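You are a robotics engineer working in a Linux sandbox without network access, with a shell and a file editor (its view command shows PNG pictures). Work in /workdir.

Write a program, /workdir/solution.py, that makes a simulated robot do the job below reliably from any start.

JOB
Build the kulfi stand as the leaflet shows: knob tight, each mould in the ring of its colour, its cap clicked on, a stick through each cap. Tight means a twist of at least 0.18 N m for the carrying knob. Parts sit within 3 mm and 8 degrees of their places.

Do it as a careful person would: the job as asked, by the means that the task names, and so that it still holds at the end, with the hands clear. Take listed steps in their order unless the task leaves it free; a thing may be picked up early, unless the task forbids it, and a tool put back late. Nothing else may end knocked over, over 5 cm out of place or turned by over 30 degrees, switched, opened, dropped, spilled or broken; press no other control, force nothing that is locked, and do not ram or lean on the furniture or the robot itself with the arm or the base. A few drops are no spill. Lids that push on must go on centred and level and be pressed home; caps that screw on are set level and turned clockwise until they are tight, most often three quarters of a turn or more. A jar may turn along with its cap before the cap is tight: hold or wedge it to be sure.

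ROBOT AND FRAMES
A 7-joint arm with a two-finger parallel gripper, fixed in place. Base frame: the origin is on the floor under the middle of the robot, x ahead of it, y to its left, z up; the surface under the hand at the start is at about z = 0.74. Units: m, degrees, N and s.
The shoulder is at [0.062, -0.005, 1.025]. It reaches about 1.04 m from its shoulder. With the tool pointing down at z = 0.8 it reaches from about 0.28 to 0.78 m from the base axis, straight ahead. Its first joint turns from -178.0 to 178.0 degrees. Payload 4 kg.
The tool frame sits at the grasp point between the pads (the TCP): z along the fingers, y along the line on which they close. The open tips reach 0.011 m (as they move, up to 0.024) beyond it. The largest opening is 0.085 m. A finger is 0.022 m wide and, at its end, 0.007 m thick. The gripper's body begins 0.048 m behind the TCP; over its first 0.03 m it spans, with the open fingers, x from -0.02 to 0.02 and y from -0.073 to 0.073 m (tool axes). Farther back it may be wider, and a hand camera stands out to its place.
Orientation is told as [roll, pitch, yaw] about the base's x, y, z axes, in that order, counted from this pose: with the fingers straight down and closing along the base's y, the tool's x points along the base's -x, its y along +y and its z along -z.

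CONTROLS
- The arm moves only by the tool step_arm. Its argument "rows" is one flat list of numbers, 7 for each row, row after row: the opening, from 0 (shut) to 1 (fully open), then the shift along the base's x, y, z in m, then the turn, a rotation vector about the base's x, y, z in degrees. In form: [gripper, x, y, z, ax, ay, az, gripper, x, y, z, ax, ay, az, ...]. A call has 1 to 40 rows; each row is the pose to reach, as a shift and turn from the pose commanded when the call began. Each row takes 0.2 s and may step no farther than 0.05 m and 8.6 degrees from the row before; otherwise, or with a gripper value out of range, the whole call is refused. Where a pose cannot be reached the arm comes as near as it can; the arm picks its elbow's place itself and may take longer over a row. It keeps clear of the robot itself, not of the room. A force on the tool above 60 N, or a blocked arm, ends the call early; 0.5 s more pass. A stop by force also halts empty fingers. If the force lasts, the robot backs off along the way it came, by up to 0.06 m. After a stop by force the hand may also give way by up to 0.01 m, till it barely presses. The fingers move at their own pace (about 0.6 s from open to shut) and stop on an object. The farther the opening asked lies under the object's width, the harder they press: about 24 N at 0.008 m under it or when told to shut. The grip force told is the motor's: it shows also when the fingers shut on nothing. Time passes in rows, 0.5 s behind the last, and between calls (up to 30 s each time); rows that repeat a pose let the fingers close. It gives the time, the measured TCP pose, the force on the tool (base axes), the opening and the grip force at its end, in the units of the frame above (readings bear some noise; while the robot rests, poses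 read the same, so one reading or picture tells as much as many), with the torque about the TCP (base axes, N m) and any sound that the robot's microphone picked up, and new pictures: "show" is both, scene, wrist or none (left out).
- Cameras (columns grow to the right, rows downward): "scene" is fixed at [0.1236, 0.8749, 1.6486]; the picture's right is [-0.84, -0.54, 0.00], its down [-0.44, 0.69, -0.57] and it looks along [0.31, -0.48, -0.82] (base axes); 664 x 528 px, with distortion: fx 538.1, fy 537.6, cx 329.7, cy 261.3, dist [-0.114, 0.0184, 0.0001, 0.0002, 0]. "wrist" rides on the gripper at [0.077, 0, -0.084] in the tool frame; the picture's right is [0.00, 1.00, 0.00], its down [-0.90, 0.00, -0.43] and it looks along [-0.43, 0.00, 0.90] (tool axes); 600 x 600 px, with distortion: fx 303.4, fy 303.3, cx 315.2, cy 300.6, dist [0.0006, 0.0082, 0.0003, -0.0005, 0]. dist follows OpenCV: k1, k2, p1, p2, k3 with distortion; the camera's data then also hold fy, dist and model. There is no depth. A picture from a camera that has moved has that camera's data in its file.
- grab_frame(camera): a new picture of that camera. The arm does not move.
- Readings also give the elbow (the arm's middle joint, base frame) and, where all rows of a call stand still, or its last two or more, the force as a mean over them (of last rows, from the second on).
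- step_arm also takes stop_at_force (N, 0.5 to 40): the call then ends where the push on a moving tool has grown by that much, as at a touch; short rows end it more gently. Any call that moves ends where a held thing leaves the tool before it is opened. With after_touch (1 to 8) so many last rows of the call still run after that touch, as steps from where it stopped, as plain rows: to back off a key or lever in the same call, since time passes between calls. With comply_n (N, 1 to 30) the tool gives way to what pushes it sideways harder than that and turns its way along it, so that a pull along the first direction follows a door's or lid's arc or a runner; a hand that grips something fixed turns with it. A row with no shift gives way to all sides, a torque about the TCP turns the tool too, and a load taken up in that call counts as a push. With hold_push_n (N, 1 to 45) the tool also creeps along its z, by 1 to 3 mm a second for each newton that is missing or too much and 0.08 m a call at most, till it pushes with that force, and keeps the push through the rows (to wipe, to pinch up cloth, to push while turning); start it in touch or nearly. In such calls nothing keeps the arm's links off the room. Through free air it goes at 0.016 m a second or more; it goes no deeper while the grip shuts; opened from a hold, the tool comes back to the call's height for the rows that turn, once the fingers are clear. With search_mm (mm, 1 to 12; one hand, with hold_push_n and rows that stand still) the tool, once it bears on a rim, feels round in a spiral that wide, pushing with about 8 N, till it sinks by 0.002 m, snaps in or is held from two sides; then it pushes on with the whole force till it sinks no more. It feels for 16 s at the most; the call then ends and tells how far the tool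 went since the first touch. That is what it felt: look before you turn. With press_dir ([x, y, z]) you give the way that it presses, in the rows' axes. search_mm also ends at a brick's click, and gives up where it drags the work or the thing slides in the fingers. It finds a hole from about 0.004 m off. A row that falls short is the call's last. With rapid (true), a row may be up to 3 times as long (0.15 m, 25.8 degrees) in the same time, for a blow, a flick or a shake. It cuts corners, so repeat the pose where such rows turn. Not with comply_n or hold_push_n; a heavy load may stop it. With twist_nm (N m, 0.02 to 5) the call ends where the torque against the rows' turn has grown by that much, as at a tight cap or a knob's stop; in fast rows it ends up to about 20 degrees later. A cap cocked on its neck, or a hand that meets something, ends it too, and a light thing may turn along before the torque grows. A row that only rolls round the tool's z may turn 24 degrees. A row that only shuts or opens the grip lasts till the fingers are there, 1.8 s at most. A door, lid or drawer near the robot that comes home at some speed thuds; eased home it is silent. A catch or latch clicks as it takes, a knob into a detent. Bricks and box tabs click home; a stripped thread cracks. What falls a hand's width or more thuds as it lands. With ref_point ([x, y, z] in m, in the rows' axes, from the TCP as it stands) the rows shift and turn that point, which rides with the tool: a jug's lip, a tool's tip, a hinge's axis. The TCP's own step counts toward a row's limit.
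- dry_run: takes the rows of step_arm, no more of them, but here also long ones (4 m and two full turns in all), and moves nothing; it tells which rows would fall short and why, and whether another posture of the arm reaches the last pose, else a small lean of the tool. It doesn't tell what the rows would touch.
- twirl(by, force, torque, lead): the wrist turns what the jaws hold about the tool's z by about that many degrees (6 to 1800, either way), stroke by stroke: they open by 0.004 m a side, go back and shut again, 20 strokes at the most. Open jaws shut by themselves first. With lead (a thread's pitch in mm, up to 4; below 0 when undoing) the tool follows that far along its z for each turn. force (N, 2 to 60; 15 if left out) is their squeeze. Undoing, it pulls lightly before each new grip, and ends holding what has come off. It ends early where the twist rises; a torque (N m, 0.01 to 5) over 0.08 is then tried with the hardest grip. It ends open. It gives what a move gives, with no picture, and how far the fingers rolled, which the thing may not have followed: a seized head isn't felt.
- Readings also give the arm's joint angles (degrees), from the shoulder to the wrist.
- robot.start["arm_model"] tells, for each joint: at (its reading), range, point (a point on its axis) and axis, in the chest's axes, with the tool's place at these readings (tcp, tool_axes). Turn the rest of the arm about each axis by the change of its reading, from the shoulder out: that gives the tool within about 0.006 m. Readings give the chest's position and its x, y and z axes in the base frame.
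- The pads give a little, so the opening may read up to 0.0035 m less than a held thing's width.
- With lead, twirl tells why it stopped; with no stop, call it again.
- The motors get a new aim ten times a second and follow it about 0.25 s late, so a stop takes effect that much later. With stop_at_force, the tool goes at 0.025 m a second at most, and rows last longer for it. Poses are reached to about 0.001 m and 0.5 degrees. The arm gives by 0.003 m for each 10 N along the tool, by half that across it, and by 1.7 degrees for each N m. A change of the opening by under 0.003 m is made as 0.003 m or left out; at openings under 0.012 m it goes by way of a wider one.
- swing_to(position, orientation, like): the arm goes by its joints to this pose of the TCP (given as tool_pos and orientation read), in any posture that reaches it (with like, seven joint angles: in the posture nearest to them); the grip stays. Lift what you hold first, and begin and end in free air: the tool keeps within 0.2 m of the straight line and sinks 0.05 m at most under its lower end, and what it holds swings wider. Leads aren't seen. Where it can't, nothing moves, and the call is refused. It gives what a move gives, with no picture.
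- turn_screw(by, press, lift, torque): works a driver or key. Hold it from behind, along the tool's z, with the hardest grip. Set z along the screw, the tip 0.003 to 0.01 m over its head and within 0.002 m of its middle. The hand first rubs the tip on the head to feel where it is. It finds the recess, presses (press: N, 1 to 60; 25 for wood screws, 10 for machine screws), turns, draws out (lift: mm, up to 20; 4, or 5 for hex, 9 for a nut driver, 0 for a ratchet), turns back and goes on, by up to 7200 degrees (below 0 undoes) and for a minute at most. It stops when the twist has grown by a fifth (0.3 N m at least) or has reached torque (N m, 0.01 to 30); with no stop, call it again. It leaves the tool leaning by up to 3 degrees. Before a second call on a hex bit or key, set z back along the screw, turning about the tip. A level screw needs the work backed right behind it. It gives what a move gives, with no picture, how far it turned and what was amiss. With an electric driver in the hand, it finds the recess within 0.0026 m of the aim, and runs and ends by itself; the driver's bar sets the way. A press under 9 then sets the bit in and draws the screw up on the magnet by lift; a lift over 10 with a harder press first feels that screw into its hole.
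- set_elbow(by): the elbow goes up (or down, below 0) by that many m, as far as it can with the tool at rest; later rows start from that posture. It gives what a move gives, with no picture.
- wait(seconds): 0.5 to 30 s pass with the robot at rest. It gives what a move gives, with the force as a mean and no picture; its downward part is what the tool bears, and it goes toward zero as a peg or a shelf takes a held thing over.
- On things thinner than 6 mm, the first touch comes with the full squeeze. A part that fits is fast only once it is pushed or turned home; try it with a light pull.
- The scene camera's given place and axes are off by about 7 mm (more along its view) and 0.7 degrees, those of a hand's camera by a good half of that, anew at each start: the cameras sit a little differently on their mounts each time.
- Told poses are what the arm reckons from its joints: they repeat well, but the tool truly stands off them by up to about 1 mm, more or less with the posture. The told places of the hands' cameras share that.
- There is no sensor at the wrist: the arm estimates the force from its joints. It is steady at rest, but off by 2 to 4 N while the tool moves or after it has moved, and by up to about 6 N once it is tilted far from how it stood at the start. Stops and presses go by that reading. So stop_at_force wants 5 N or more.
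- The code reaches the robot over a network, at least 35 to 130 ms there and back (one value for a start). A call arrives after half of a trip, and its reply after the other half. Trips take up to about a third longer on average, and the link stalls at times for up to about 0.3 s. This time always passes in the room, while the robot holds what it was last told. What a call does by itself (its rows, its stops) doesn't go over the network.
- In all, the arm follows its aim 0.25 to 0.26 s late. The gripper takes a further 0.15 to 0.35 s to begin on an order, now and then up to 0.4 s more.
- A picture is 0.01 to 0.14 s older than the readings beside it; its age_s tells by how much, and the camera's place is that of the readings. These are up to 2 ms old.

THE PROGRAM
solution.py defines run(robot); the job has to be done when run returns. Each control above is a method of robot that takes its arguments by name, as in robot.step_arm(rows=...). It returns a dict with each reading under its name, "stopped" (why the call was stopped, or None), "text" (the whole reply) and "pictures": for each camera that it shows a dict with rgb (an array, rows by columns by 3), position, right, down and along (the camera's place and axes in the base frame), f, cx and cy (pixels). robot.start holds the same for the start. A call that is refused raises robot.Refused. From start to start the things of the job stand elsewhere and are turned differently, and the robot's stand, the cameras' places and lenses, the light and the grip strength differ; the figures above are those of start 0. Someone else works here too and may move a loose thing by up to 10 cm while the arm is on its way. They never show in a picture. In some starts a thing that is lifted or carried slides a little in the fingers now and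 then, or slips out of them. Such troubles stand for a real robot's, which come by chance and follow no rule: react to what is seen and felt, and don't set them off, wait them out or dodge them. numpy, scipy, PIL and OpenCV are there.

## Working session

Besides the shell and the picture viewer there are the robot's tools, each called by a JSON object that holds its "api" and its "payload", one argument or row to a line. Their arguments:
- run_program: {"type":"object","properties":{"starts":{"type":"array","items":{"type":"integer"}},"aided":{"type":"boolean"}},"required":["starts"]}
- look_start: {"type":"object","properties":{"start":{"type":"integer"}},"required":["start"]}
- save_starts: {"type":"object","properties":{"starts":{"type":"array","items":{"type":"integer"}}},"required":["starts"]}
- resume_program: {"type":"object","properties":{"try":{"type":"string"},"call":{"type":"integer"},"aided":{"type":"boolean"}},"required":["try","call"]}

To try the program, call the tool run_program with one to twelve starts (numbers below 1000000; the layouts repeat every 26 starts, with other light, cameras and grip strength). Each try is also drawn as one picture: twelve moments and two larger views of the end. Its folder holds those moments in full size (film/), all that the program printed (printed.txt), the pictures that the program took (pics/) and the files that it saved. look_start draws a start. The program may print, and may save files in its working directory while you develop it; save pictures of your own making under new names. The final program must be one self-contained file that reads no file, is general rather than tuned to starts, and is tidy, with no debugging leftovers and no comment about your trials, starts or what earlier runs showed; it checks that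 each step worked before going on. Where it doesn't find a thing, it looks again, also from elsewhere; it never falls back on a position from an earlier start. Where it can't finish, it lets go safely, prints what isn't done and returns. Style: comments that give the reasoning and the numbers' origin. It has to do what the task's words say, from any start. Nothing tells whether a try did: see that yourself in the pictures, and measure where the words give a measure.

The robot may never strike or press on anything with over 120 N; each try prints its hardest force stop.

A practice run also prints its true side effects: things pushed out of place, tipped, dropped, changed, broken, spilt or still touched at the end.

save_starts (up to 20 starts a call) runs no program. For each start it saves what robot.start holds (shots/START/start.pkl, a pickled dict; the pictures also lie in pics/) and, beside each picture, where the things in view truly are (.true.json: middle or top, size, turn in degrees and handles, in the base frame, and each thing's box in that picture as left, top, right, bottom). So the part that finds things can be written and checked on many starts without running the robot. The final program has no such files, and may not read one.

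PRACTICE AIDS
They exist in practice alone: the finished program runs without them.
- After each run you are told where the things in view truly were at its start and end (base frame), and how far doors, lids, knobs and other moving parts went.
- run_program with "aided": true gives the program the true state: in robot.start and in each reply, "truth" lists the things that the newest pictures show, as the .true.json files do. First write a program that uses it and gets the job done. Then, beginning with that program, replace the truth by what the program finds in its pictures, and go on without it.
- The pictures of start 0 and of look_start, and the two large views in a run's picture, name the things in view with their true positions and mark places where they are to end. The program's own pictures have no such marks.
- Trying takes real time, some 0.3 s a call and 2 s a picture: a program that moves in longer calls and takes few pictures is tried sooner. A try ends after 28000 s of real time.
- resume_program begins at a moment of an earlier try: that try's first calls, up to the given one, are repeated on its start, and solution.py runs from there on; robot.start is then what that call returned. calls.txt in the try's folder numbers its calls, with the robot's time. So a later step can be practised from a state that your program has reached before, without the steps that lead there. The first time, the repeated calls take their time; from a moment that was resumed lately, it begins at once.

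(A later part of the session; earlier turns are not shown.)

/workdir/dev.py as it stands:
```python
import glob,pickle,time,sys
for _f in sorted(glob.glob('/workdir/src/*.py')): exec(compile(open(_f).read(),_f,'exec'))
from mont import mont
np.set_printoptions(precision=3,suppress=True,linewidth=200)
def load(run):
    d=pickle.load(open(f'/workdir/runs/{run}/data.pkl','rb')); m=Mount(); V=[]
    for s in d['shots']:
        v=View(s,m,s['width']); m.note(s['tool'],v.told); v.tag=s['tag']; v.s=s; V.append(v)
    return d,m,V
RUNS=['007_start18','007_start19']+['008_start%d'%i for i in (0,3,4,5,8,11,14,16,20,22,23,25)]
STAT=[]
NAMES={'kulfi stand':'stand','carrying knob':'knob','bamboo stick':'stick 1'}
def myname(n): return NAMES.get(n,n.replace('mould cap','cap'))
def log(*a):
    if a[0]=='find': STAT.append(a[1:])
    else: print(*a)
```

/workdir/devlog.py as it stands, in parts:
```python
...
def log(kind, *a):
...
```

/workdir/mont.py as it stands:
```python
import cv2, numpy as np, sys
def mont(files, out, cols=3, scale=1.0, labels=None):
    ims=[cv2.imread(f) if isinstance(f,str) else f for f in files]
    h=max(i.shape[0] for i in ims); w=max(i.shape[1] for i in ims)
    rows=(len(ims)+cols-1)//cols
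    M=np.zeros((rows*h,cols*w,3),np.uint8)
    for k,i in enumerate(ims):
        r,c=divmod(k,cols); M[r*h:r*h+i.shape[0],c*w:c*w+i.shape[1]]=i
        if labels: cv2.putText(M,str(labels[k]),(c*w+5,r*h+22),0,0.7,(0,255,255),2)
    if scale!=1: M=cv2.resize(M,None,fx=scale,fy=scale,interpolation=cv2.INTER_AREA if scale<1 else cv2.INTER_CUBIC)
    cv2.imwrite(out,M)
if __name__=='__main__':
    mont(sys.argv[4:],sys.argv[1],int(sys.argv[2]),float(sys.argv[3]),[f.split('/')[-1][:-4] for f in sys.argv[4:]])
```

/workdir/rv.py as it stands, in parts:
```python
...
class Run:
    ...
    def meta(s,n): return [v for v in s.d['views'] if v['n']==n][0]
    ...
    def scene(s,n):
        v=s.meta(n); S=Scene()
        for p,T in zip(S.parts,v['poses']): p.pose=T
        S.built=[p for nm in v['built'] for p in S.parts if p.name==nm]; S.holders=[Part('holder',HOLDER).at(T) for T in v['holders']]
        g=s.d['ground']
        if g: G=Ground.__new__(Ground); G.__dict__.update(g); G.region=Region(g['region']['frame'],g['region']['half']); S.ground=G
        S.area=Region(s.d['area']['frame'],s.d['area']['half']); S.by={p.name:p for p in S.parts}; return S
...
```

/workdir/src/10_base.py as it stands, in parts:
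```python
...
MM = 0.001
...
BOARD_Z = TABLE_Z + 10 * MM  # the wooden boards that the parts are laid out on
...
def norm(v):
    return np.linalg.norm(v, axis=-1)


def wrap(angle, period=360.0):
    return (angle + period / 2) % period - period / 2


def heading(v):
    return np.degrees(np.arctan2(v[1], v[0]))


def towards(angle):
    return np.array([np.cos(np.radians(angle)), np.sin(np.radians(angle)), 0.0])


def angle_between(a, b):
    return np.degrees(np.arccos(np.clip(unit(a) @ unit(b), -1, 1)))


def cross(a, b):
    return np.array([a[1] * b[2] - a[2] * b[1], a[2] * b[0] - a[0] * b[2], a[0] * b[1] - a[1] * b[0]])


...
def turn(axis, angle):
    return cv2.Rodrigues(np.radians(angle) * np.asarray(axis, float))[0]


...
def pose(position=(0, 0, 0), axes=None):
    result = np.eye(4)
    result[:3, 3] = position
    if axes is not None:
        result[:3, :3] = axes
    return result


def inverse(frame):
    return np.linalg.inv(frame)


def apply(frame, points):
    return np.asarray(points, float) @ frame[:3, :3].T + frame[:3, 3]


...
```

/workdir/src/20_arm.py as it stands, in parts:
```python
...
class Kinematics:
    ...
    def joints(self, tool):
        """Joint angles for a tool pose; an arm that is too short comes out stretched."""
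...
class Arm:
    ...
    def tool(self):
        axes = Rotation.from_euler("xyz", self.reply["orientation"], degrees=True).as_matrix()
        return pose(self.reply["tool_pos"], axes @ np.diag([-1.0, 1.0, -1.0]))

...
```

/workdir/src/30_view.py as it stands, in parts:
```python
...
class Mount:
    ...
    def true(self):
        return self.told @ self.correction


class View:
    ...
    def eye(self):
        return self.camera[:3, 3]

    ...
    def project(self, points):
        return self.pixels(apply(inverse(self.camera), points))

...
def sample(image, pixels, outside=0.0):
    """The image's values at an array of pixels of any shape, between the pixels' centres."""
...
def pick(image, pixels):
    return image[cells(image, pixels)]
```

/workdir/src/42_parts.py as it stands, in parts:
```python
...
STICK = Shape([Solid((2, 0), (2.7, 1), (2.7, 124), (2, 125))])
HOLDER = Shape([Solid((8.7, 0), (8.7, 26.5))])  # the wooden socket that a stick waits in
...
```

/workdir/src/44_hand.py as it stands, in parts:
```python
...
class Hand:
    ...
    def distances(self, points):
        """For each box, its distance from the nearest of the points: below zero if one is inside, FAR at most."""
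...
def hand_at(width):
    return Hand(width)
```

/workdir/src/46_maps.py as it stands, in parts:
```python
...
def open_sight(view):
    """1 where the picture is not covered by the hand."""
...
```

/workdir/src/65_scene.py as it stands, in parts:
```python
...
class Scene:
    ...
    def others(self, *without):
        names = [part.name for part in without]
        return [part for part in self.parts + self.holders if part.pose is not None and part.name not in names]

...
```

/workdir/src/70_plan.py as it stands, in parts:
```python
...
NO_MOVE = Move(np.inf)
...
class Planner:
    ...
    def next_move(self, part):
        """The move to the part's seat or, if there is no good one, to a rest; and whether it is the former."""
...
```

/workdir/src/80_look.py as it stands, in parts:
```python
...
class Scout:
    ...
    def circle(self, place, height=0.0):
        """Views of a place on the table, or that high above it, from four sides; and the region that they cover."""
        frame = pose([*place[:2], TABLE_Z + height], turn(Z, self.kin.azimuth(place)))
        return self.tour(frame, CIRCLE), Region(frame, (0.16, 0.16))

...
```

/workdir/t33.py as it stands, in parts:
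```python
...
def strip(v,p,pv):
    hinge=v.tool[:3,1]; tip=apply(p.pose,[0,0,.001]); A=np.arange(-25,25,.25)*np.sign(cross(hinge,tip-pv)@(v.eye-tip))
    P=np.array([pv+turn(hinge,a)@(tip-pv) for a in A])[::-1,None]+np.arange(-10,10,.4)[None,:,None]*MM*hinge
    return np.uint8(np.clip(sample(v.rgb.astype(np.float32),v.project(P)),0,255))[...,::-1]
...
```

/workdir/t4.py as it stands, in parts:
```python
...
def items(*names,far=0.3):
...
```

```bash
cd /workdir && cat > top.py <<'EOF'
from rv import *
COL={'blue':(255,80,0),'green':(0,170,0),'yellow':(0,200,230),'red':(0,0,230)}
def top(S,centre,half=0.12,tool=None,width=None,size=450,side=None,label=''):
    """orthographic plot of the believed scene; side = heading to look along"""
    im=np.full((size,size,3),255,np.uint8); k=size/2/half
    A=np.array([-Y,-X,Z]) if side is None else np.array([cross(towards(side),Z),-Z,-towards(side)])
    P=[];C=[]
    def add(p,c):
        p=(p-centre)@A.T; p=p[np.abs(p[:,2])<(half if side is not None else .5)]; P.append(p); C.extend([c]*len(p))
    if S.ground is not None: add(S.ground.boards,(140,190,220)); add(S.ground.clutter,(200,120,200))
    for p in S.others(): add(apply(p.pose,p.shape.surface),COL.get(p.name.split()[0],(40,90,140) if p.shape in(STICK,HOLDER) else (110,110,110)))
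    P=np.vstack(P)
    for i in np.argsort(P[:,2]): cv2.circle(im,(int(size/2+k*P[i,0]),int(size/2+k*P[i,1])),1,C[i],-1)
    if tool is not None:
        for box in apply(tool,hand_at(width).corners)[:(6 if side is None else 99)]:
            q=((box-centre)@A.T)[:,:2]*k+size/2; cv2.polylines(im,[cv2.convexHull(q.astype(np.int32))],True,(0,0,0),1)
    cv2.putText(im,label,(5,15),0,.5,(0,0,0),1); return im
def case(run,n,name):
    R=Run(run); S=R.scene(n); p=S.by[name]; m,f=Planner(S,R.K).next_move(p); t=None if m is NO_MOVE else m.start@m.tool
    print(run,n,name,p.middle,round(p.tilt),f,round(m.cost,1),t is not None and (round(angle_between(t[:3,2],-Z)),round(m.width/MM),round(m.opening/MM)),[(x['centre'],x['tilt']) for x in R.meta(n)['truth'] if norm(x['centre']-p.middle)<.015])
    return top(S,p.middle,tool=t,width=m.opening,label=f'{run} {n} {name}')
EOF
for s in 29 37 45; do echo "# $s"; grep -v " find " runs/019_start$s/log.txt | grep -B4 "no way to grip the \(stick\|blue m\|yellow m\)\|met something" | sed 's/  */ /g' | cut -c1-130 | grep -v "^--" | head -14; done
```

```text
# 29
 646.6 around blue mould F [-0.3 0.8 0.8]
 651.0 TRUTH moved yellow mould [0.157, -0.665, 0.786] [0.232, -0.654, 0.758] 77 pic 56
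 659.6 gone pic 59 [-0.3 -0.6 -1. 0. 0. 0. ] sup 0.24/0.24 seen 4.0 err [-75. -11.4 26. ] tilt 0.0/77 0.0 yellow mould
 659.6 == blue mould final cost inf call 275
 659.6 SETBACK there is no way to grip the blue mould F [-0.6 0.2 0.7]
 659.6 around blue mould F [-0.6 0.2 0.7]
 680.9 == blue mould final cost inf call 284
 680.9 SETBACK there is no way to grip the blue mould F [-1.5 1.2 0.3]
 680.9 around blue mould F [-1.5 1.2 0.3]
 699.8 == blue mould final cost inf call 293
 699.8 SETBACK there is no way to grip the blue mould F [-0.9 0.1 1.1]
 867.8 TRUTH moved yellow mould [0.232, -0.654, 0.758] [0.231, -0.664, 0.758] 77 pic 90
 926.9 gone pic 104 [-0.2 -0. 0.1 -0.8 -0.3 0. ] sup 0.40/0.40 seen 2.9 err [1. 9.5 0.4] tilt 76.2/77 0.9345991561181435 yellow mo
 926.9 around yellow mould F [ 1. 0.4 -0.3]
# 37
1262.3 TRUTH moved red mould cap [0.279, 0.537, 0.713] [0.279, 0.545, 0.713] 109 pic 133
1264.6 TRUTH moved red mould cap [0.279, 0.545, 0.713] [0.279, 0.55, 0.713] 109 pic 134
1267.2 TRUTH moved red mould cap [0.279, 0.55, 0.713] [0.279, 0.555, 0.713] 109 pic 135
1267.2 == stick for the blue cap final cost inf call 597
1267.2 SETBACK there is no way to grip the stick for the blue cap F [ 4. -1.2 -0.9]
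# 45
1407.3 SETBACK dev drop F [ 1.4 1.3 -0.6]
1412.6 around stick for the blue cap F [ 2. 0.9 -2.2]
1420.0 TRUTH moved green mould cap [0.231, 0.645, 0.718] [0.231, 0.659, 0.718] 105 pic 166
1428.8 == stick for the blue cap final cost inf call 621
1428.8 SETBACK there is no way to grip the stick for the blue cap F [2. 1.2 0.3]
```

```bash
cd /workdir && export OMP_NUM_THREADS=1 OPENBLAS_NUM_THREADS=1 && cat > t42.py <<'EOF'
from top import *
def last(run,call): return [v['n'] for v in Run(run).d['views'] if v['call']<=call][-1]
ims=[case('019_start41',34,'spacer tube'),case('020_start63',103,'red cap'),case('019_start29',last('019_start29',275),'blue mould'),case('019_start37',last('019_start37',597),'stick for the blue cap'),case('019_start45',last('019_start45',621),'stick for the blue cap')]
import re
for l in open('runs/019_start29/log.txt'):
    if '== stick' in l or 'met something' in l: print(l.strip()[:120])
l=[l for l in open('runs/019_start29/log.txt') if '== stick' in l][1]
ims.append(case('019_start29',last('019_start29',int(l.split()[-1]))+2,l.split('== ')[1].split(' final')[0].split(' REST')[0]))
mont(ims,'v/a.png',3)
EOF
python t42.py
```

```text
019_start41 34 spacer tube [ 0.577 -0.058  0.756] 90 True 4.5 (30, 18, 32) [([0.58, -0.058, 0.758], 90)]
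020_start63 103 red cap [0.634 0.22  0.76 ] 0 True 2.7 (0, 15, 29) [([0.634, 0.22, 0.76], 0)]Traceback (most recent call last):
  File "/workdir/t42.py", line 3, in <module>
    ims=[case('019_start41',34,'spacer tube'),case('020_start63',103,'red cap'),case('019_start29',last('019_start29',275),'blue mould'),case('019_start37',last('019_start37',597),'stick for the blue cap'),case('019_start45',last('019_start45',621),'stick for the blue cap')]
                                                                                ~~~~^^^^^^^^^^^^^^^^^^^^^^^^^^^^^^^^^^^^^^^^^^^^^^^^^^^^
  File "/workdir/top.py", line 19, in case
    R=Run(run); S=R.scene(n); p=S.by[name]; m,f=Planner(S,R.K).next_move(p); t=None if m is NO_MOVE else m.start@m.tool
                                                ~~~~~~~~~~~~~~~~~~~~~~~~^^^
  File "/workdir/src/70_plan.py", line 185, in next_move
    direct = self.to_seat(part)
  File "/workdir/src/70_plan.py", line 181, in to_seat
    return self.best_move(part, self.seats(part), part.gates[0] + HOVER, suits)
           ~~~~~~~~~~~~~~^^^^^^^^^^^^^^^^^^^^^^^^^^^^^^^^^^^^^^^^^^^^^^^^^^^^^^
  File "/workdir/src/70_plan.py", line 116, in best_move
    at_start, at_goal = Room(self.scene, [part], part), Room(self.scene, [part])
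                        ~~~~^^^^^^^^^^^^^^^^^^^^^^^^^^
  File "/workdir/src/65_scene.py", line 157, in __init__
    self.floor = np.vstack([self.floor, apply(touched.pose, touched.shape.surface)])
                                        ~~~~~^^^^^^^^^^^^^^^^^^^^^^^^^^^^^^^^^^^^^
  File "/workdir/src/10_base.py", line 82, in apply
    return np.asarray(points, float) @ frame[:3, :3].T + frame[:3, 3]
                                       ~~~~~^^^^^^^^
TypeError: 'NoneType' object is not subscriptable
```

View /workdir/v/a.png

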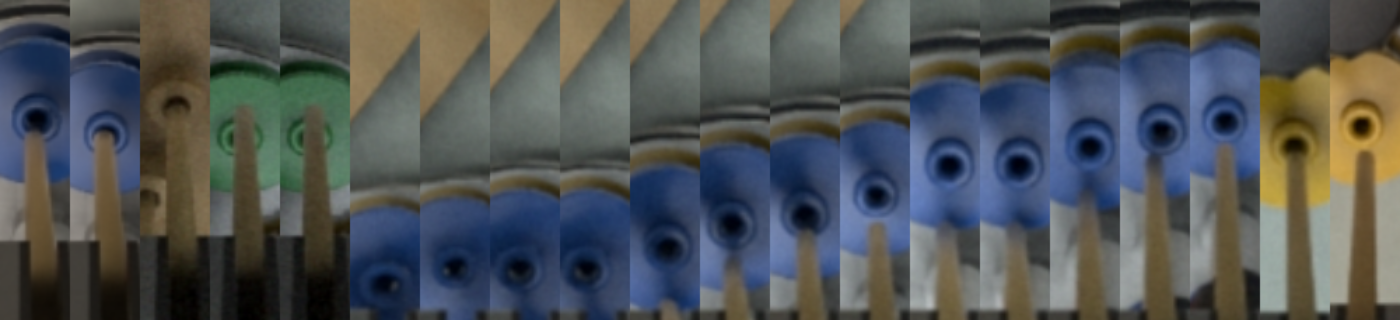

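```bash
cd /workdir && export OMP_NUM_THREADS=1 OPENBLAS_NUM_THREADS=1 && cat > t42.py <<'EOF'
from top import *
def last(run,call): return [v['n'] for v in Run(run).d['views'] if v['call']<=call][-1]
for run,call in (('019_start29',275),('019_start37',597),('019_start45',621)):
    print([t for t in Run(run).meta(last(run,call))['truth'] if t['tilt']>20 and 'cap' not in t['name']])
ims=[case('019_start41',34,'spacer tube'),case('020_start63',103,'red cap')]
for l in open('runs/019_start29/log.txt'):
    if '== stick' in l or 'met something' in l or 'at grasp' in l and float(l.split()[0])>1150: print(l.strip()[:120])
l=[l for l in open('runs/019_start29/log.txt') if '== stick' in l][1]
ims.append(case('019_start29',last('019_start29',int(l.split()[-1]))+2,l.split('== ')[1].split(' final')[0].split(' REST')[0]))
mont(ims,'v/b.png',3)
EOF
python t42.py
```

```text
[{'name': 'yellow mould', 'centre': [0.232, -0.654, 0.758], 'size': [0.041, 0.041, 0.072], 'yaw': 69.0, 'tilt': 77, 'foot_top_z': [0.723, 0.794]}, {'name': 'blue mould', 'centre': [0.25, -0.719, 0.758], 'size': [0.041, 0.041, 0.072], 'yaw': 107.0, 'tilt': 78, 'foot_top_z': [0.722, 0.794]}]
[{'name': 'bamboo stick', 'centre': [0.63, 0.229, 0.753], 'size': [0.006, 0.006, 0.125], 'yaw': 151.0, 'tilt': 90, 'foot_top_z': [0.749, 0.756]}]
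[{'name': 'bamboo stick', 'centre': [0.607, 0.299, 0.82], 'size': [0.006, 0.006, 0.125], 'yaw': 135.0, 'tilt': 104, 'foot_top_z': [0.801, 0.839]}]
019_start41 34 spacer tube [ 0.577 -0.058  0.756] 90 True 4.5 (30, 18, 32) [([0.58, -0.058, 0.758], 90)]
020_start63 103 red cap [0.634 0.22  0.76 ] 0 True 2.7 (0, 15, 29) [([0.634, 0.22, 0.76], 0)]
1341.0    at grasp [-0.03  0.66 -0.16] F [-1.   1.7  1.1]
1411.5    at grasp [-0.52 -0.05 -0.51] F [ 0.4  0.3 -0.8]
1443.7    at grasp [-0.25  0.53  0.11] F [-0.5  0.2  0.7]
1484.7    at grasp [-0.57  1.   -0.71] F [-0.6  0.6  1.3]
1516.7 == stick for the green cap final cost 0.5 slant 0 w 5/19 tcp [  0.   0. 120.] call 660
1530.5    at grasp [ 0.12  0.5  -0.39] F [-0.5  0.4  0.9]
1557.2 == stick for the green cap REST cost 6.8 slant 90 w 5/19 tcp [-23.   0.  62.] call 683
1574.7    at grasp [0.29 0.09 7.73] F [0.4 0.4 0.8]
1575.5    SETBACK the fingers met something on the way to the stick for the green cap F [ 0.9  0.7 -1.6]
1589.2 == stick for the green cap REST cost 6.8 slant 90 w 5/19 tcp [-23.   0.  62.] call 699
1604.9    at grasp [-0.12  0.4   7.82] F [-1.4  1.5  1.8]
1605.7    SETBACK the fingers met something on the way to the stick for the green cap F [-0.4  1.5 -0.2]
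1619.5 == stick for the green cap final cost inf  call 715
1639.8 == stick for the red cap final cost 0.5 slant 0 w 5/19 tcp [  0.   0. 120.] call 724
1659.2    at grasp [-0.09 -0.31 -1.4 ] F [-0.4 -0.1 -0.2]
019_start29 204 stick for the green cap [ 0.17  -0.636  0.753] 90 False 6.8 (0, 5, 19) [([0.17, -0.636, 0.753], 90)]
```

View /workdir/v/b.png

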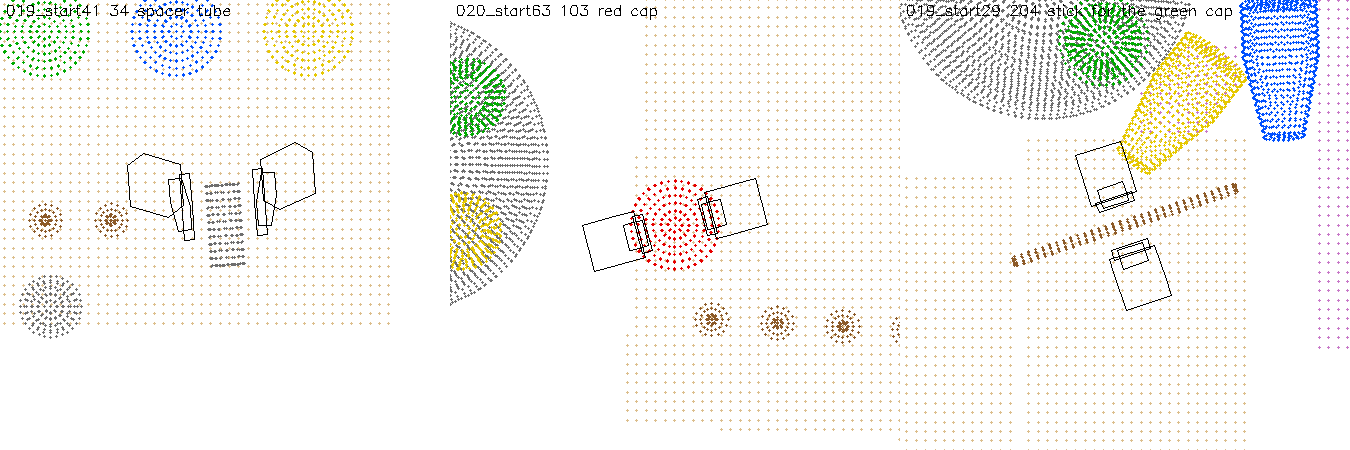

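```bash
cd /workdir && ls runs/007_start18 runs/008_start0 | head -20; ls runs/*/data.pkl | wc -l; cat src/30_view.py | sed -n 1,89p
```

```text
runs/007_start18:
calls.txt
film.png
printed.txt
solution.py

runs/008_start0:
calls.txt
data.pkl
film.png
printed.txt
solution.py
12
# ---------------------------------------------------------------- pictures

class Mount:
    """Where the wrist camera sits on the tool: as told, and the correction that calibration finds."""

    def __init__(self):
        self.samples = []
        self.told = np.eye(4)
        self.correction = np.eye(4)
        self.grey = None  # the table's colour as this camera shows it

    def note(self, tool, camera):
        # The tool's angles are told to 0.1 degrees only, so the told mount is averaged.
        self.samples.append(inverse(tool) @ camera)
        mean = np.mean(self.samples, axis=0)
        self.told = pose(mean[:3, 3], Rotation.from_matrix(mean[:3, :3]).as_matrix())

    @property
    def true(self):
        return self.told @ self.correction


class View:
    """One picture with the place of its camera."""

    def __init__(self, picture, mount=None, width=None):
        self.rgb = np.ascontiguousarray(picture["rgb"])
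        axes = np.array([picture["right"], picture["down"], picture["along"]]).T
        self.told = pose(picture["position"], Rotation.from_matrix(axes).as_matrix())
        self.focal = np.array([picture["f"], picture.get("fy", picture["f"])])
        self.centre = np.array([picture["cx"], picture["cy"]])
        self.dist = np.array(picture.get("dist", np.zeros(5)), float)
        self.mount, self.width = mount, width
        self.maps = {}
        self.hidden_by = []  # what the hand held
        self.masked = []  # the same, where nothing of interest lies in front of it
        self.range = self.focal[0] * 1.9 * MM  # farther off, a pixel is too coarse for the small parts

    @property
    def camera(self):
        return self.told if self.mount is None else self.told @ self.mount.correction

    @property
    def eye(self):
        return self.camera[:3, 3]

    @property
    def tool(self):
        return self.told @ inverse(self.mount.told)

    def pixels(self, local):
        """Pixels of points in the camera's frame; NaN behind it and where the lens model folds over."""
        depth = np.where(local[..., 2] > 5 * MM, local[..., 2], np.nan)
        x, y = local[..., 0] / depth, local[..., 1] / depth
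        r2 = x * x + y * y
        k1, k2, p1, p2, k3 = self.dist.tolist()
        radial = np.where(r2 < 2.5, 1 + r2 * (k1 + r2 * (k2 + r2 * k3)), np.nan)
        return np.stack([x * radial + 2 * p1 * x * y + p2 * (r2 + 2 * x * x),
                         y * radial + 2 * p2 * x * y + p1 * (r2 + 2 * y * y)], -1) * self.focal + self.centre

    def project(self, points):
        return self.pixels(apply(inverse(self.camera), points))

    def local_rays(self, pixels):
        matrix = np.array([[self.focal[0], 0, self.centre[0]], [0, self.focal[1], self.centre[1]], [0, 0, 1]])
        flat = cv2.undistortPoints(np.asarray(pixels, float).reshape(-1, 1, 2), matrix, self.dist)[:, 0]
        return unit(np.c_[flat, np.ones(len(flat))])

    def rays(self, pixels):
        return self.local_rays(pixels) @ self.camera[:3, :3].T


def sample(image, pixels, outside=0.0):
    """The image's values at an array of pixels of any shape, between the pixels' centres."""
    flat = np.nan_to_num(pixels.reshape(-1, 2), nan=-9.0).astype(np.float32)
    count = len(flat)
    flat = np.vstack([flat, np.zeros((512 - count % 512, 2), np.float32)])  # remap wants a short-sided grid
    values = cv2.remap(image, flat.reshape(-1, 512, 2), None, cv2.INTER_LINEAR, borderValue=[outside] * 4)
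    return values.reshape(len(flat), *image.shape[2:])[:count].reshape(pixels.shape[:-1] + image.shape[2:])


def cells(image, pixels):
    """Rows and columns of the nearest pixels; the border's where they lie outside."""
    nearest = np.clip(np.nan_to_num(pixels) + 0.5, 0, np.float32(image.shape[1::-1]) - 1).astype(np.int32)
    return nearest[..., 1], nearest[..., 0]


def pick(image, pixels):
    return image[cells(image, pixels)]
```

```bash
cd /workdir && export OMP_NUM_THREADS=1 OPENBLAS_NUM_THREADS=1 && cat > t43.py <<'EOF'
from dev import *
d,m,V=load('008_start5'); print([v.tag for v in V])
d2,m2,V2=load('008_start11')
def br(v): im=v.rgb[...,::-1].copy(); return cv2.convertScaleAbs(im,alpha=235/np.percentile(im,98))
mont([br(V[7]),br(V2[6])],'v/a.png',2)
EOF
python t43.py
```

```text
['survey', 'survey', 'survey', 'survey', 'survey', 'survey', 'survey', 'survey', 'survey', 'survey', 'fingers']
```

View /workdir/v/a.png

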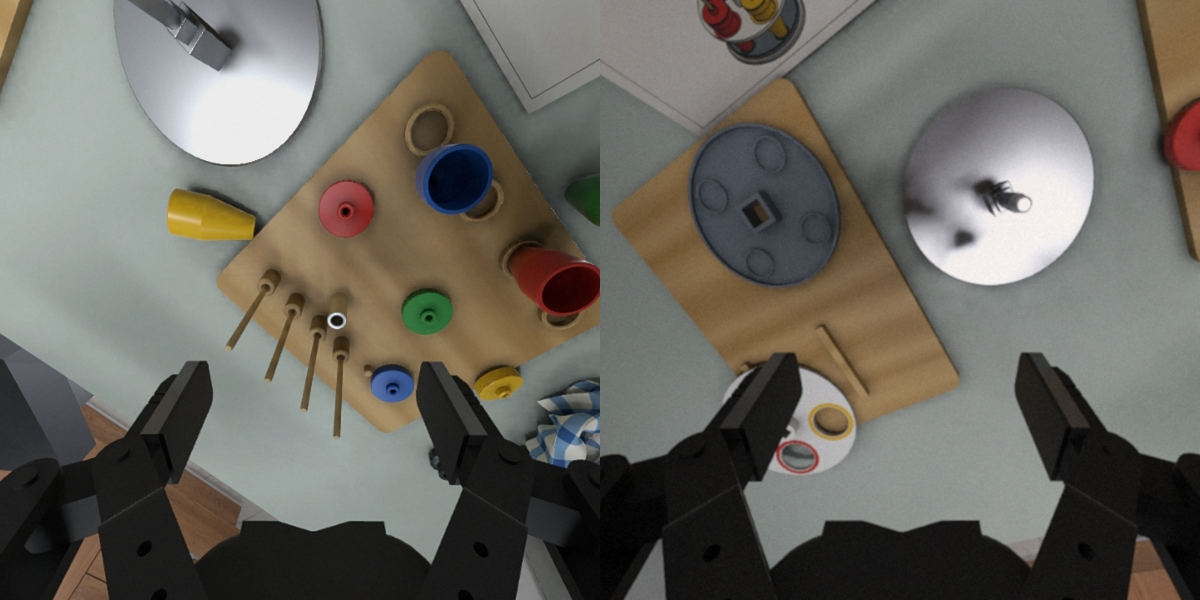

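```bash
cd /workdir && export OMP_NUM_THREADS=1 OPENBLAS_NUM_THREADS=1 && cat > t44.py <<'EOF'
from top import *
R=Run('020_start63')
for n in (103,109,115):
    v=R.meta(n); axes=np.array([v['right'],v['down'],v['along']]).T; tool=pose(v['position'],axes)@inverse(R.m.told)
    S=R.scene(n); p=S.by['red cap']; tool[2,3]=0.787+.003
    print(n,v['width'],tool[:3,3],round(heading(tool[:3,0])),R.K.joints(tool).round())
    for o in S.others(p):
        d=hand_at(v['width']).distances(apply(inverse(tool),apply(o.pose,o.shape.surface)))
        if d.min()<.02: print('   ',o.name,o.middle,d.argmin(),round(d.min()/MM,1))
    print([ (p.name,p.middle) for p in S.parts if p.shape is STICK and p.pose is not None], [t['centre'] for t in v['truth'] if 'stick' in t['name']])
EOF
python t44.py; grep -n -A8 "1035.7" runs/020_start63/log.txt | cut -c1-150
```

```text
103 0.029 [0.635 0.22  0.79 ] 15 [21. 56.  0. 66. -0. 59. -6.]
    stick for the blue cap [0.584 0.2   0.812] 12 14.8
[('stick for the blue cap', array([0.584, 0.2  , 0.812])), ('stick for the green cap', array([0.578, 0.095, 0.812])), ('stick for the yellow cap', array([0.582, 0.165, 0.812])), ('stick for the red cap', array([0.58 , 0.13 , 0.812]))] [[0.584, 0.2, 0.812], [0.583, 0.165, 0.812], [0.581, 0.13, 0.812], [0.579, 0.095, 0.812]]
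109 0.028 [0.635 0.219 0.79 ] 15 [21. 55.  0. 66.  0. 58. -6.]
    stick for the blue cap [0.584 0.2   0.812] 12 13.4
[('stick for the blue cap', array([0.584, 0.2  , 0.812])), ('stick for the green cap', array([0.579, 0.095, 0.812])), ('stick for the yellow cap', array([0.583, 0.165, 0.812])), ('stick for the red cap', array([0.58 , 0.13 , 0.812]))] [[0.585, 0.2, 0.813], [0.583, 0.165, 0.812], [0.581, 0.13, 0.812], [0.579, 0.095, 0.812]]
115 0.029 [0.635 0.223 0.79 ] 30 [21. 56.  0. 65.  0. 59.  9.]
    stick for the blue cap [0.584 0.2   0.812] 12 15.3
[('stick for the blue cap', array([0.584, 0.2  , 0.812])), ('stick for the green cap', array([0.579, 0.095, 0.812])), ('stick for the yellow cap', array([0.583, 0.165, 0.813])), ('stick for the red cap', array([0.581, 0.13 , 0.812]))] [[0.585, 0.2, 0.812], [0.583, 0.165, 0.812], [0.581, 0.13, 0.812], [0.579, 0.095, 0.812]]
219:1035.7    close pic 103 [-0.   0.1 -0.2  0.   0.   0. ] sup 0.71/0.71 seen 1.9 err [ 0.3 -0.2  0. ] tilt 0.0/0 0.99
220-1037.5    at grasp [ 0.61 -0.2   3.09] F [1.2 1.9 6. ]
221-1039.0    SETBACK the red cap is not in the fingers F [-0.2  0.5  8.9]
222-1041.4    call 474 stopped in row 2: the held thing left the tool
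223-1043.7    around red cap F [ 0.2 -0.1 -1.1]
224-1049.0    TRUTH moved green mould cap [0.414, -0.164, 0.722] [0.408, -0.162, 0.722] 108 pic 104
225-1058.1 find red cap [0.46 0.77 1.   4.  ] [635. 220. 760.] 0
226-1058.1 == red cap final cost 2.7 slant 0 w 15/29 tcp [ 0.  0. 37.] call 486
227-1066.7    TRUTH moved green mould cap [0.404, -0.161, 0.722] [0.4, -0.16, 0.722] 108 pic 108
```

```bash
cd /workdir && export OMP_NUM_THREADS=1 OPENBLAS_NUM_THREADS=1 && cat > t45.py <<'EOF'
from dev import *
import json
home=collections.defaultdict(list); n4=0
for s in range(26):
    T={}
    for f in glob.glob(f'shots/{s}/**/*.true.json',recursive=True):
        J=json.load(open(f)); J=J if isinstance(J,list) else J.get('things',J)
        for t in J: T[t['name'],tuple(t['centre'])]=t
    st=[t for t in T.values() if 'stick' in t['name']]
    c=np.mean([t['centre'] for t in st],0); yaw=st[0]['yaw']
    F=inverse(pose([*c[:2],BOARD_Z],turn(Z,yaw+90)))
    ys=sorted(round(apply(F,t['centre'])[1]/MM) for t in st)
    if len(st)!=4 or abs(ys[0]+52.5)>2 or max(t['tilt'] for t in st)>3: print(s,ys); continue
    for t in T.values():
        if abs(wrap(t['yaw']-yaw))<1.1 and 'stick' not in t['name'] and 'stand' not in t['name'] and 'dish' not in t['name'] and 'plate' not in t['name']: home[t['name']].append(apply(F,t['centre'])/MM)
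for k,v in home.items(): print(k,len(v),np.median(v,0).round(1),np.std(v,0).round(1))
# board seen from above, rectified
ims=[]
for run in ('008_start5','008_start4'):
    d,m,V=load(run); s=run.split('start')[1]
    T={tuple(t['centre']):t for f in glob.glob(f'shots/{s}/**/*.true.json',recursive=True) for t in (lambda J:J if isinstance(J,list) else J.get('things',J))(json.load(open(f))) if 'stick' in t['name']}
    F=pose([*np.mean(list(T),0)[:2],BOARD_Z],turn(Z,list(T.values())[0]['yaw']+90))
    x,y=np.meshgrid(np.arange(240,-50,-.5),np.arange(150,-150,-.5),indexing='ij'); P=apply(F,np.stack([x,y,0*x],-1)*MM)
    v=max(V[:10],key=lambda v: pick(open_sight(v),v.project(P[::20,::20])).mean()-norm(v.eye[:2]-P.mean((0,1))[:2]))
    print(apply(inverse(F),v.eye)/MM)
    im=sample(v.rgb,v.project(P))[...,::-1].copy(); ims.append(cv2.convertScaleAbs(im,alpha=235/np.percentile(im,98)))
mont(ims,'v/a.png',2)
EOF
python t45.py
```

```text
red mould 18 [185.  -87.5  36. ] [0.1 0.2 0. ]
blue mould 20 [185.  -17.5  36. ] [0.2 0.3 0. ]
green mould cap 19 [100.  -17.5  10. ] [0.1 0.2 0. ]
yellow mould 11 [185.   52.5  36. ] [0. 0. 0.]
red mould cap 9 [100.   52.5  10. ] [0.2 0.3 0. ]
yellow mould cap 2 [ 100.  -157.5   10. ] [0. 0. 0.]
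green mould 1 [ 186.2 -155.8   36. ] [0. 0. 0.]
spacer tube 2 [ 22.2 -44.4  21. ] [22.2 53.1  0. ]
[131.487  80.716 279.4  ]
[161.4  88.5 280.2]
```

View /workdir/v/a.png

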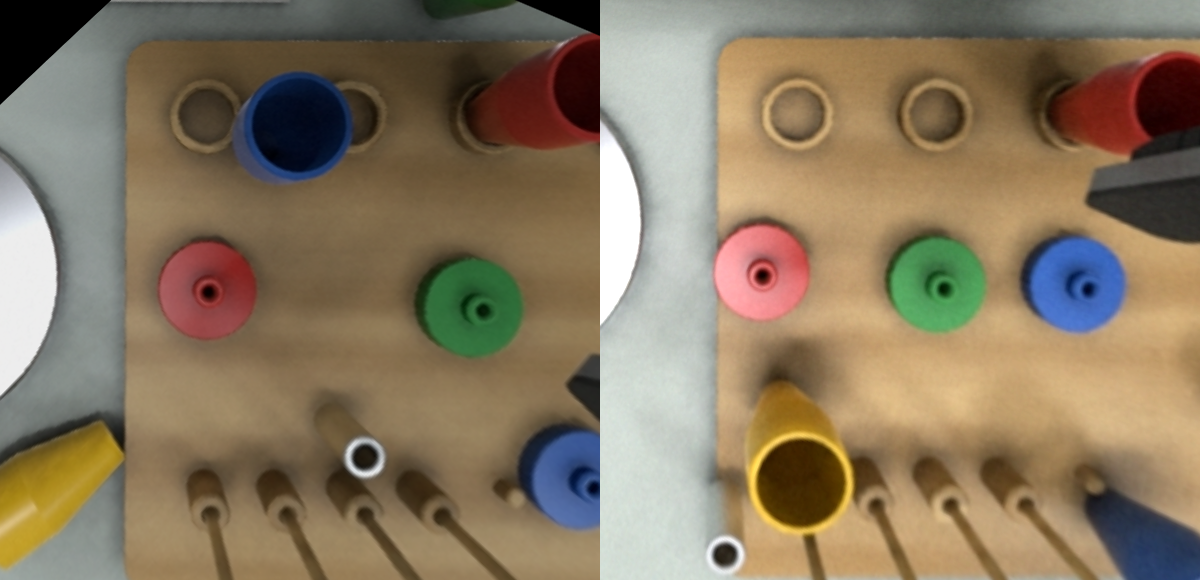

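```bash
cd /workdir && cat ed.py && sed -n 1,126p src/40_shape.py
```

```text
def sub(f,a,b):
    f='/workdir/src/'+[n for n in __import__('os').listdir('/workdir/src') if n.startswith(str(f))][0] if isinstance(f,int) else f
    s=open(f).read(); assert s.count(a)==1,(f,s.count(a),a); open(f,'w').write(s.replace(a,b))
def between(f,a,b,new):
    f='/workdir/src/'+[n for n in __import__('os').listdir('/workdir/src') if n.startswith(str(f))][0] if isinstance(f,int) else f
    s=open(f).read(); i=s.index(a); j=s.index(b,i+1) if b else len(s); open(f,'w').write(s[:i]+new+s[j:])
# ---------------------------------------------------------------- shapes

def loop(size, height, square, at=(0, 0)):
    """Points round a circle or a square, with the outward direction at each."""
    if square:
        out = np.repeat([X, Y, -X, -Y], 7, axis=0)
        points = size * (out + np.cross(Z, out) * np.tile(np.linspace(-0.75, 0.75, 7), 4)[:, None])
    else:
        count = int(np.clip(size / (0.5 * MM), 20, 100))
        out = np.array([towards(angle) for angle in np.linspace(0, 360, count, endpoint=False)])
        points = size * out
    return points + [*at, height], out


class Solid:
    """A convex piece round the z axis, round or square. Its profile is (half width, height) in mm, upwards."""

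    def __init__(self, *profile, square=False):
        self.profile = np.array(profile) * MM
        self.square = square
        steps = unit(np.diff(self.profile, axis=0))
        self.slopes = np.vstack([[0, -1], np.c_[steps[:, 1], -steps[:, 0]], [0, 1]])  # the faces' normals
        sides = [towards(angle) for angle in np.arange(0, 360, 90 if square else 15 if profile[0][0] < 30 else 9)]
        planes = [[*(slope[0] * side + slope[1] * Z), slope @ corner]
                  for slope, corner in zip(self.slopes[1:-1], self.profile) for side in sides]
        self.planes = np.array(planes + [[0, 0, -1, -self.profile[0, 1]], [0, 0, 1, self.profile[-1, 1]]])

    def creases(self):
        """Rows of point, tangent and the normals of the two faces that meet there."""
        rows = []
        for (size, height), below, above in zip(self.profile, self.slopes, self.slopes[1:]):
            points, out = loop(size, height, self.square)
            rows += zip(points, np.cross(Z, out), below[0] * out + below[1] * Z, above[0] * out + above[1] * Z)
        if self.square:
            size, (low, high) = self.profile[:, 0].max(), self.profile[[0, -1], 1]
            for a, b in ((X, Y), (Y, -X), (-X, -Y), (-Y, X)):
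                rows += [(size * (a + b) + z * Z, Z, a, b) for z in np.arange(low + 2 * MM, high - MM, 2 * MM)]
        return rows

    def flanks(self, eye):
        """Where the sight from eye grazes the round sides: arrays of point, tangent and normal."""
        found = []
        for low, high, slope in zip(self.profile, self.profile[1:], self.slopes[1:]):
            count = min(int(norm(high - low) / (2 * MM)), 25)
            cosine = (slope @ low - slope[1] * eye[2]) / (slope[0] * np.hypot(eye[0], eye[1]) + 1e-12)
            if self.square or count == 0 or abs(cosine) >= 1:
                continue
            line = low + (high - low) * (np.arange(count)[:, None] + 0.5) / count
            for side in (-1, 1):
                plane = np.array([towards(heading(eye) + side * np.degrees(np.arccos(cosine))), Z])
                rows = np.empty((count, 3, 3))
                rows[:, 0], rows[:, 1], rows[:, 2] = line @ plane, unit(high - low) @ plane, slope @ plane
                found.append(rows)
        return found

    def crossing(self, eye, points, grow=0.0):
        """Where each ray from eye (0) through a point (1) enters the piece; infinity where it misses."""
        speed = (points - eye) @ self.planes[:, :3].T
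        times = (self.planes[:, 3] + grow - self.planes[:, :3] @ eye) / np.where(speed == 0, 1e-12, speed)
        enter = np.where(speed < 0, times, 0).max(1)
        return np.where(enter < np.where(speed >= 0, times, np.inf).min(1), enter, np.inf)

    def distance(self, points):
        """From the surface, below zero inside. Off a corner it is too small, which is the safe side."""
        wide = np.abs(points[..., :2]).max(-1) if self.square else np.hypot(points[..., 0], points[..., 1])
        corners = np.vstack([self.profile[:1], self.profile])
        return (np.stack([wide, points[..., 2]], -1) @ self.slopes.T - (self.slopes * corners).sum(1)).max(-1)

    def surface(self):
        spacing = 4 * MM
        outline = np.vstack([[0, self.profile[0, 1]], self.profile, [0, self.profile[-1, 1]]])
        points = []
        for a, b in zip(outline, outline[1:]):
            for size, height in np.linspace(a, b, int(norm(b - a) / spacing) + 1, endpoint=False):
                angles = np.linspace(0, 2 * np.pi, 8 * int(0.8 * size / spacing + 1), endpoint=False)
                out = np.c_[np.cos(angles), np.sin(angles)]
                if self.square:
                    out /= np.abs(out).max(1, keepdims=True)
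                points.append(np.c_[size * out, np.full(len(out), height)])
        return np.vstack(points)


def mark(size, height, facing=1, square=False, at=(0, 0)):
    """A hole's lip or a printed line on a face that looks up (1) or down (-1), in mm, as rows like creases."""
    points, out = loop(size * MM, height * MM, square, np.array(at) * MM)
    return [(point, cross(Z, way), facing * Z, facing * Z) for point, way in zip(points, out)]


class Shape:
    """A part's form. Its origin is the middle of its underside, and z is up in the finished stand."""

    def __init__(self, solids, marks=()):
        self.solids = solids
        self.creases = np.array([row for solid in solids for row in solid.creases()] + sum(marks, []))
        bend = (self.creases[:, 2] * self.creases[:, 3]).sum(1)
        self.plain = (bend < 0.5) | (bend > 1 - 1e-9)  # sharp corners and marks show without being outline
        centred = np.abs((self.creases[:, 0] * self.creases[:, 1]).sum(1)) < 1e-9
        self.round = ndimage.binary_opening(centred, np.ones(5))  # those that look the same at any spin
        self.keyed = not self.round.all()
        self.height = max(solid.profile[-1, 1] for solid in solids)
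        self.radius = max(solid.profile[:, 0].max() for solid in solids)
        self.middle = self.height / 2 * Z
        self.bound = np.hypot(self.radius, self.height / 2)
        self.surface = np.vstack([solid.surface for solid in solids])

    def distance(self, points):
        return np.min([solid.distance(points) for solid in self.solids], axis=0)

    def crossing(self, eye, points, grow=0.0):
        return np.min([solid.crossing(eye, points, grow) for solid in self.solids], axis=0)

    def edges(self, eye, round_only=False):
        """The edges seen from eye: points, and directions across them (outwards at an outline)."""
        point, tangent, first, second = self.creases.transpose(1, 0, 2)
        front = ((eye - point) * first).sum(1) > 0, ((eye - point) * second).sum(1) > 0
        shown = (front[0] != front[1]) | (front[0] & self.plain)
        if round_only:
            shown &= self.round
        rows = np.concatenate([np.stack([point, tangent, first + second], 1)[shown]]
                              + [flank for solid in self.solids for flank in solid.flanks(eye)])
        rows = rows[self.crossing(eye, rows[:, 0], -0.4 * MM) > 1]
        points = rows[:, 0]
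        across = unit(np.cross(rows[:, 1], points - eye))
        across *= np.where((across * rows[:, 2]).sum(1) < 0, -1, 1)[:, None]
        return points, across
```

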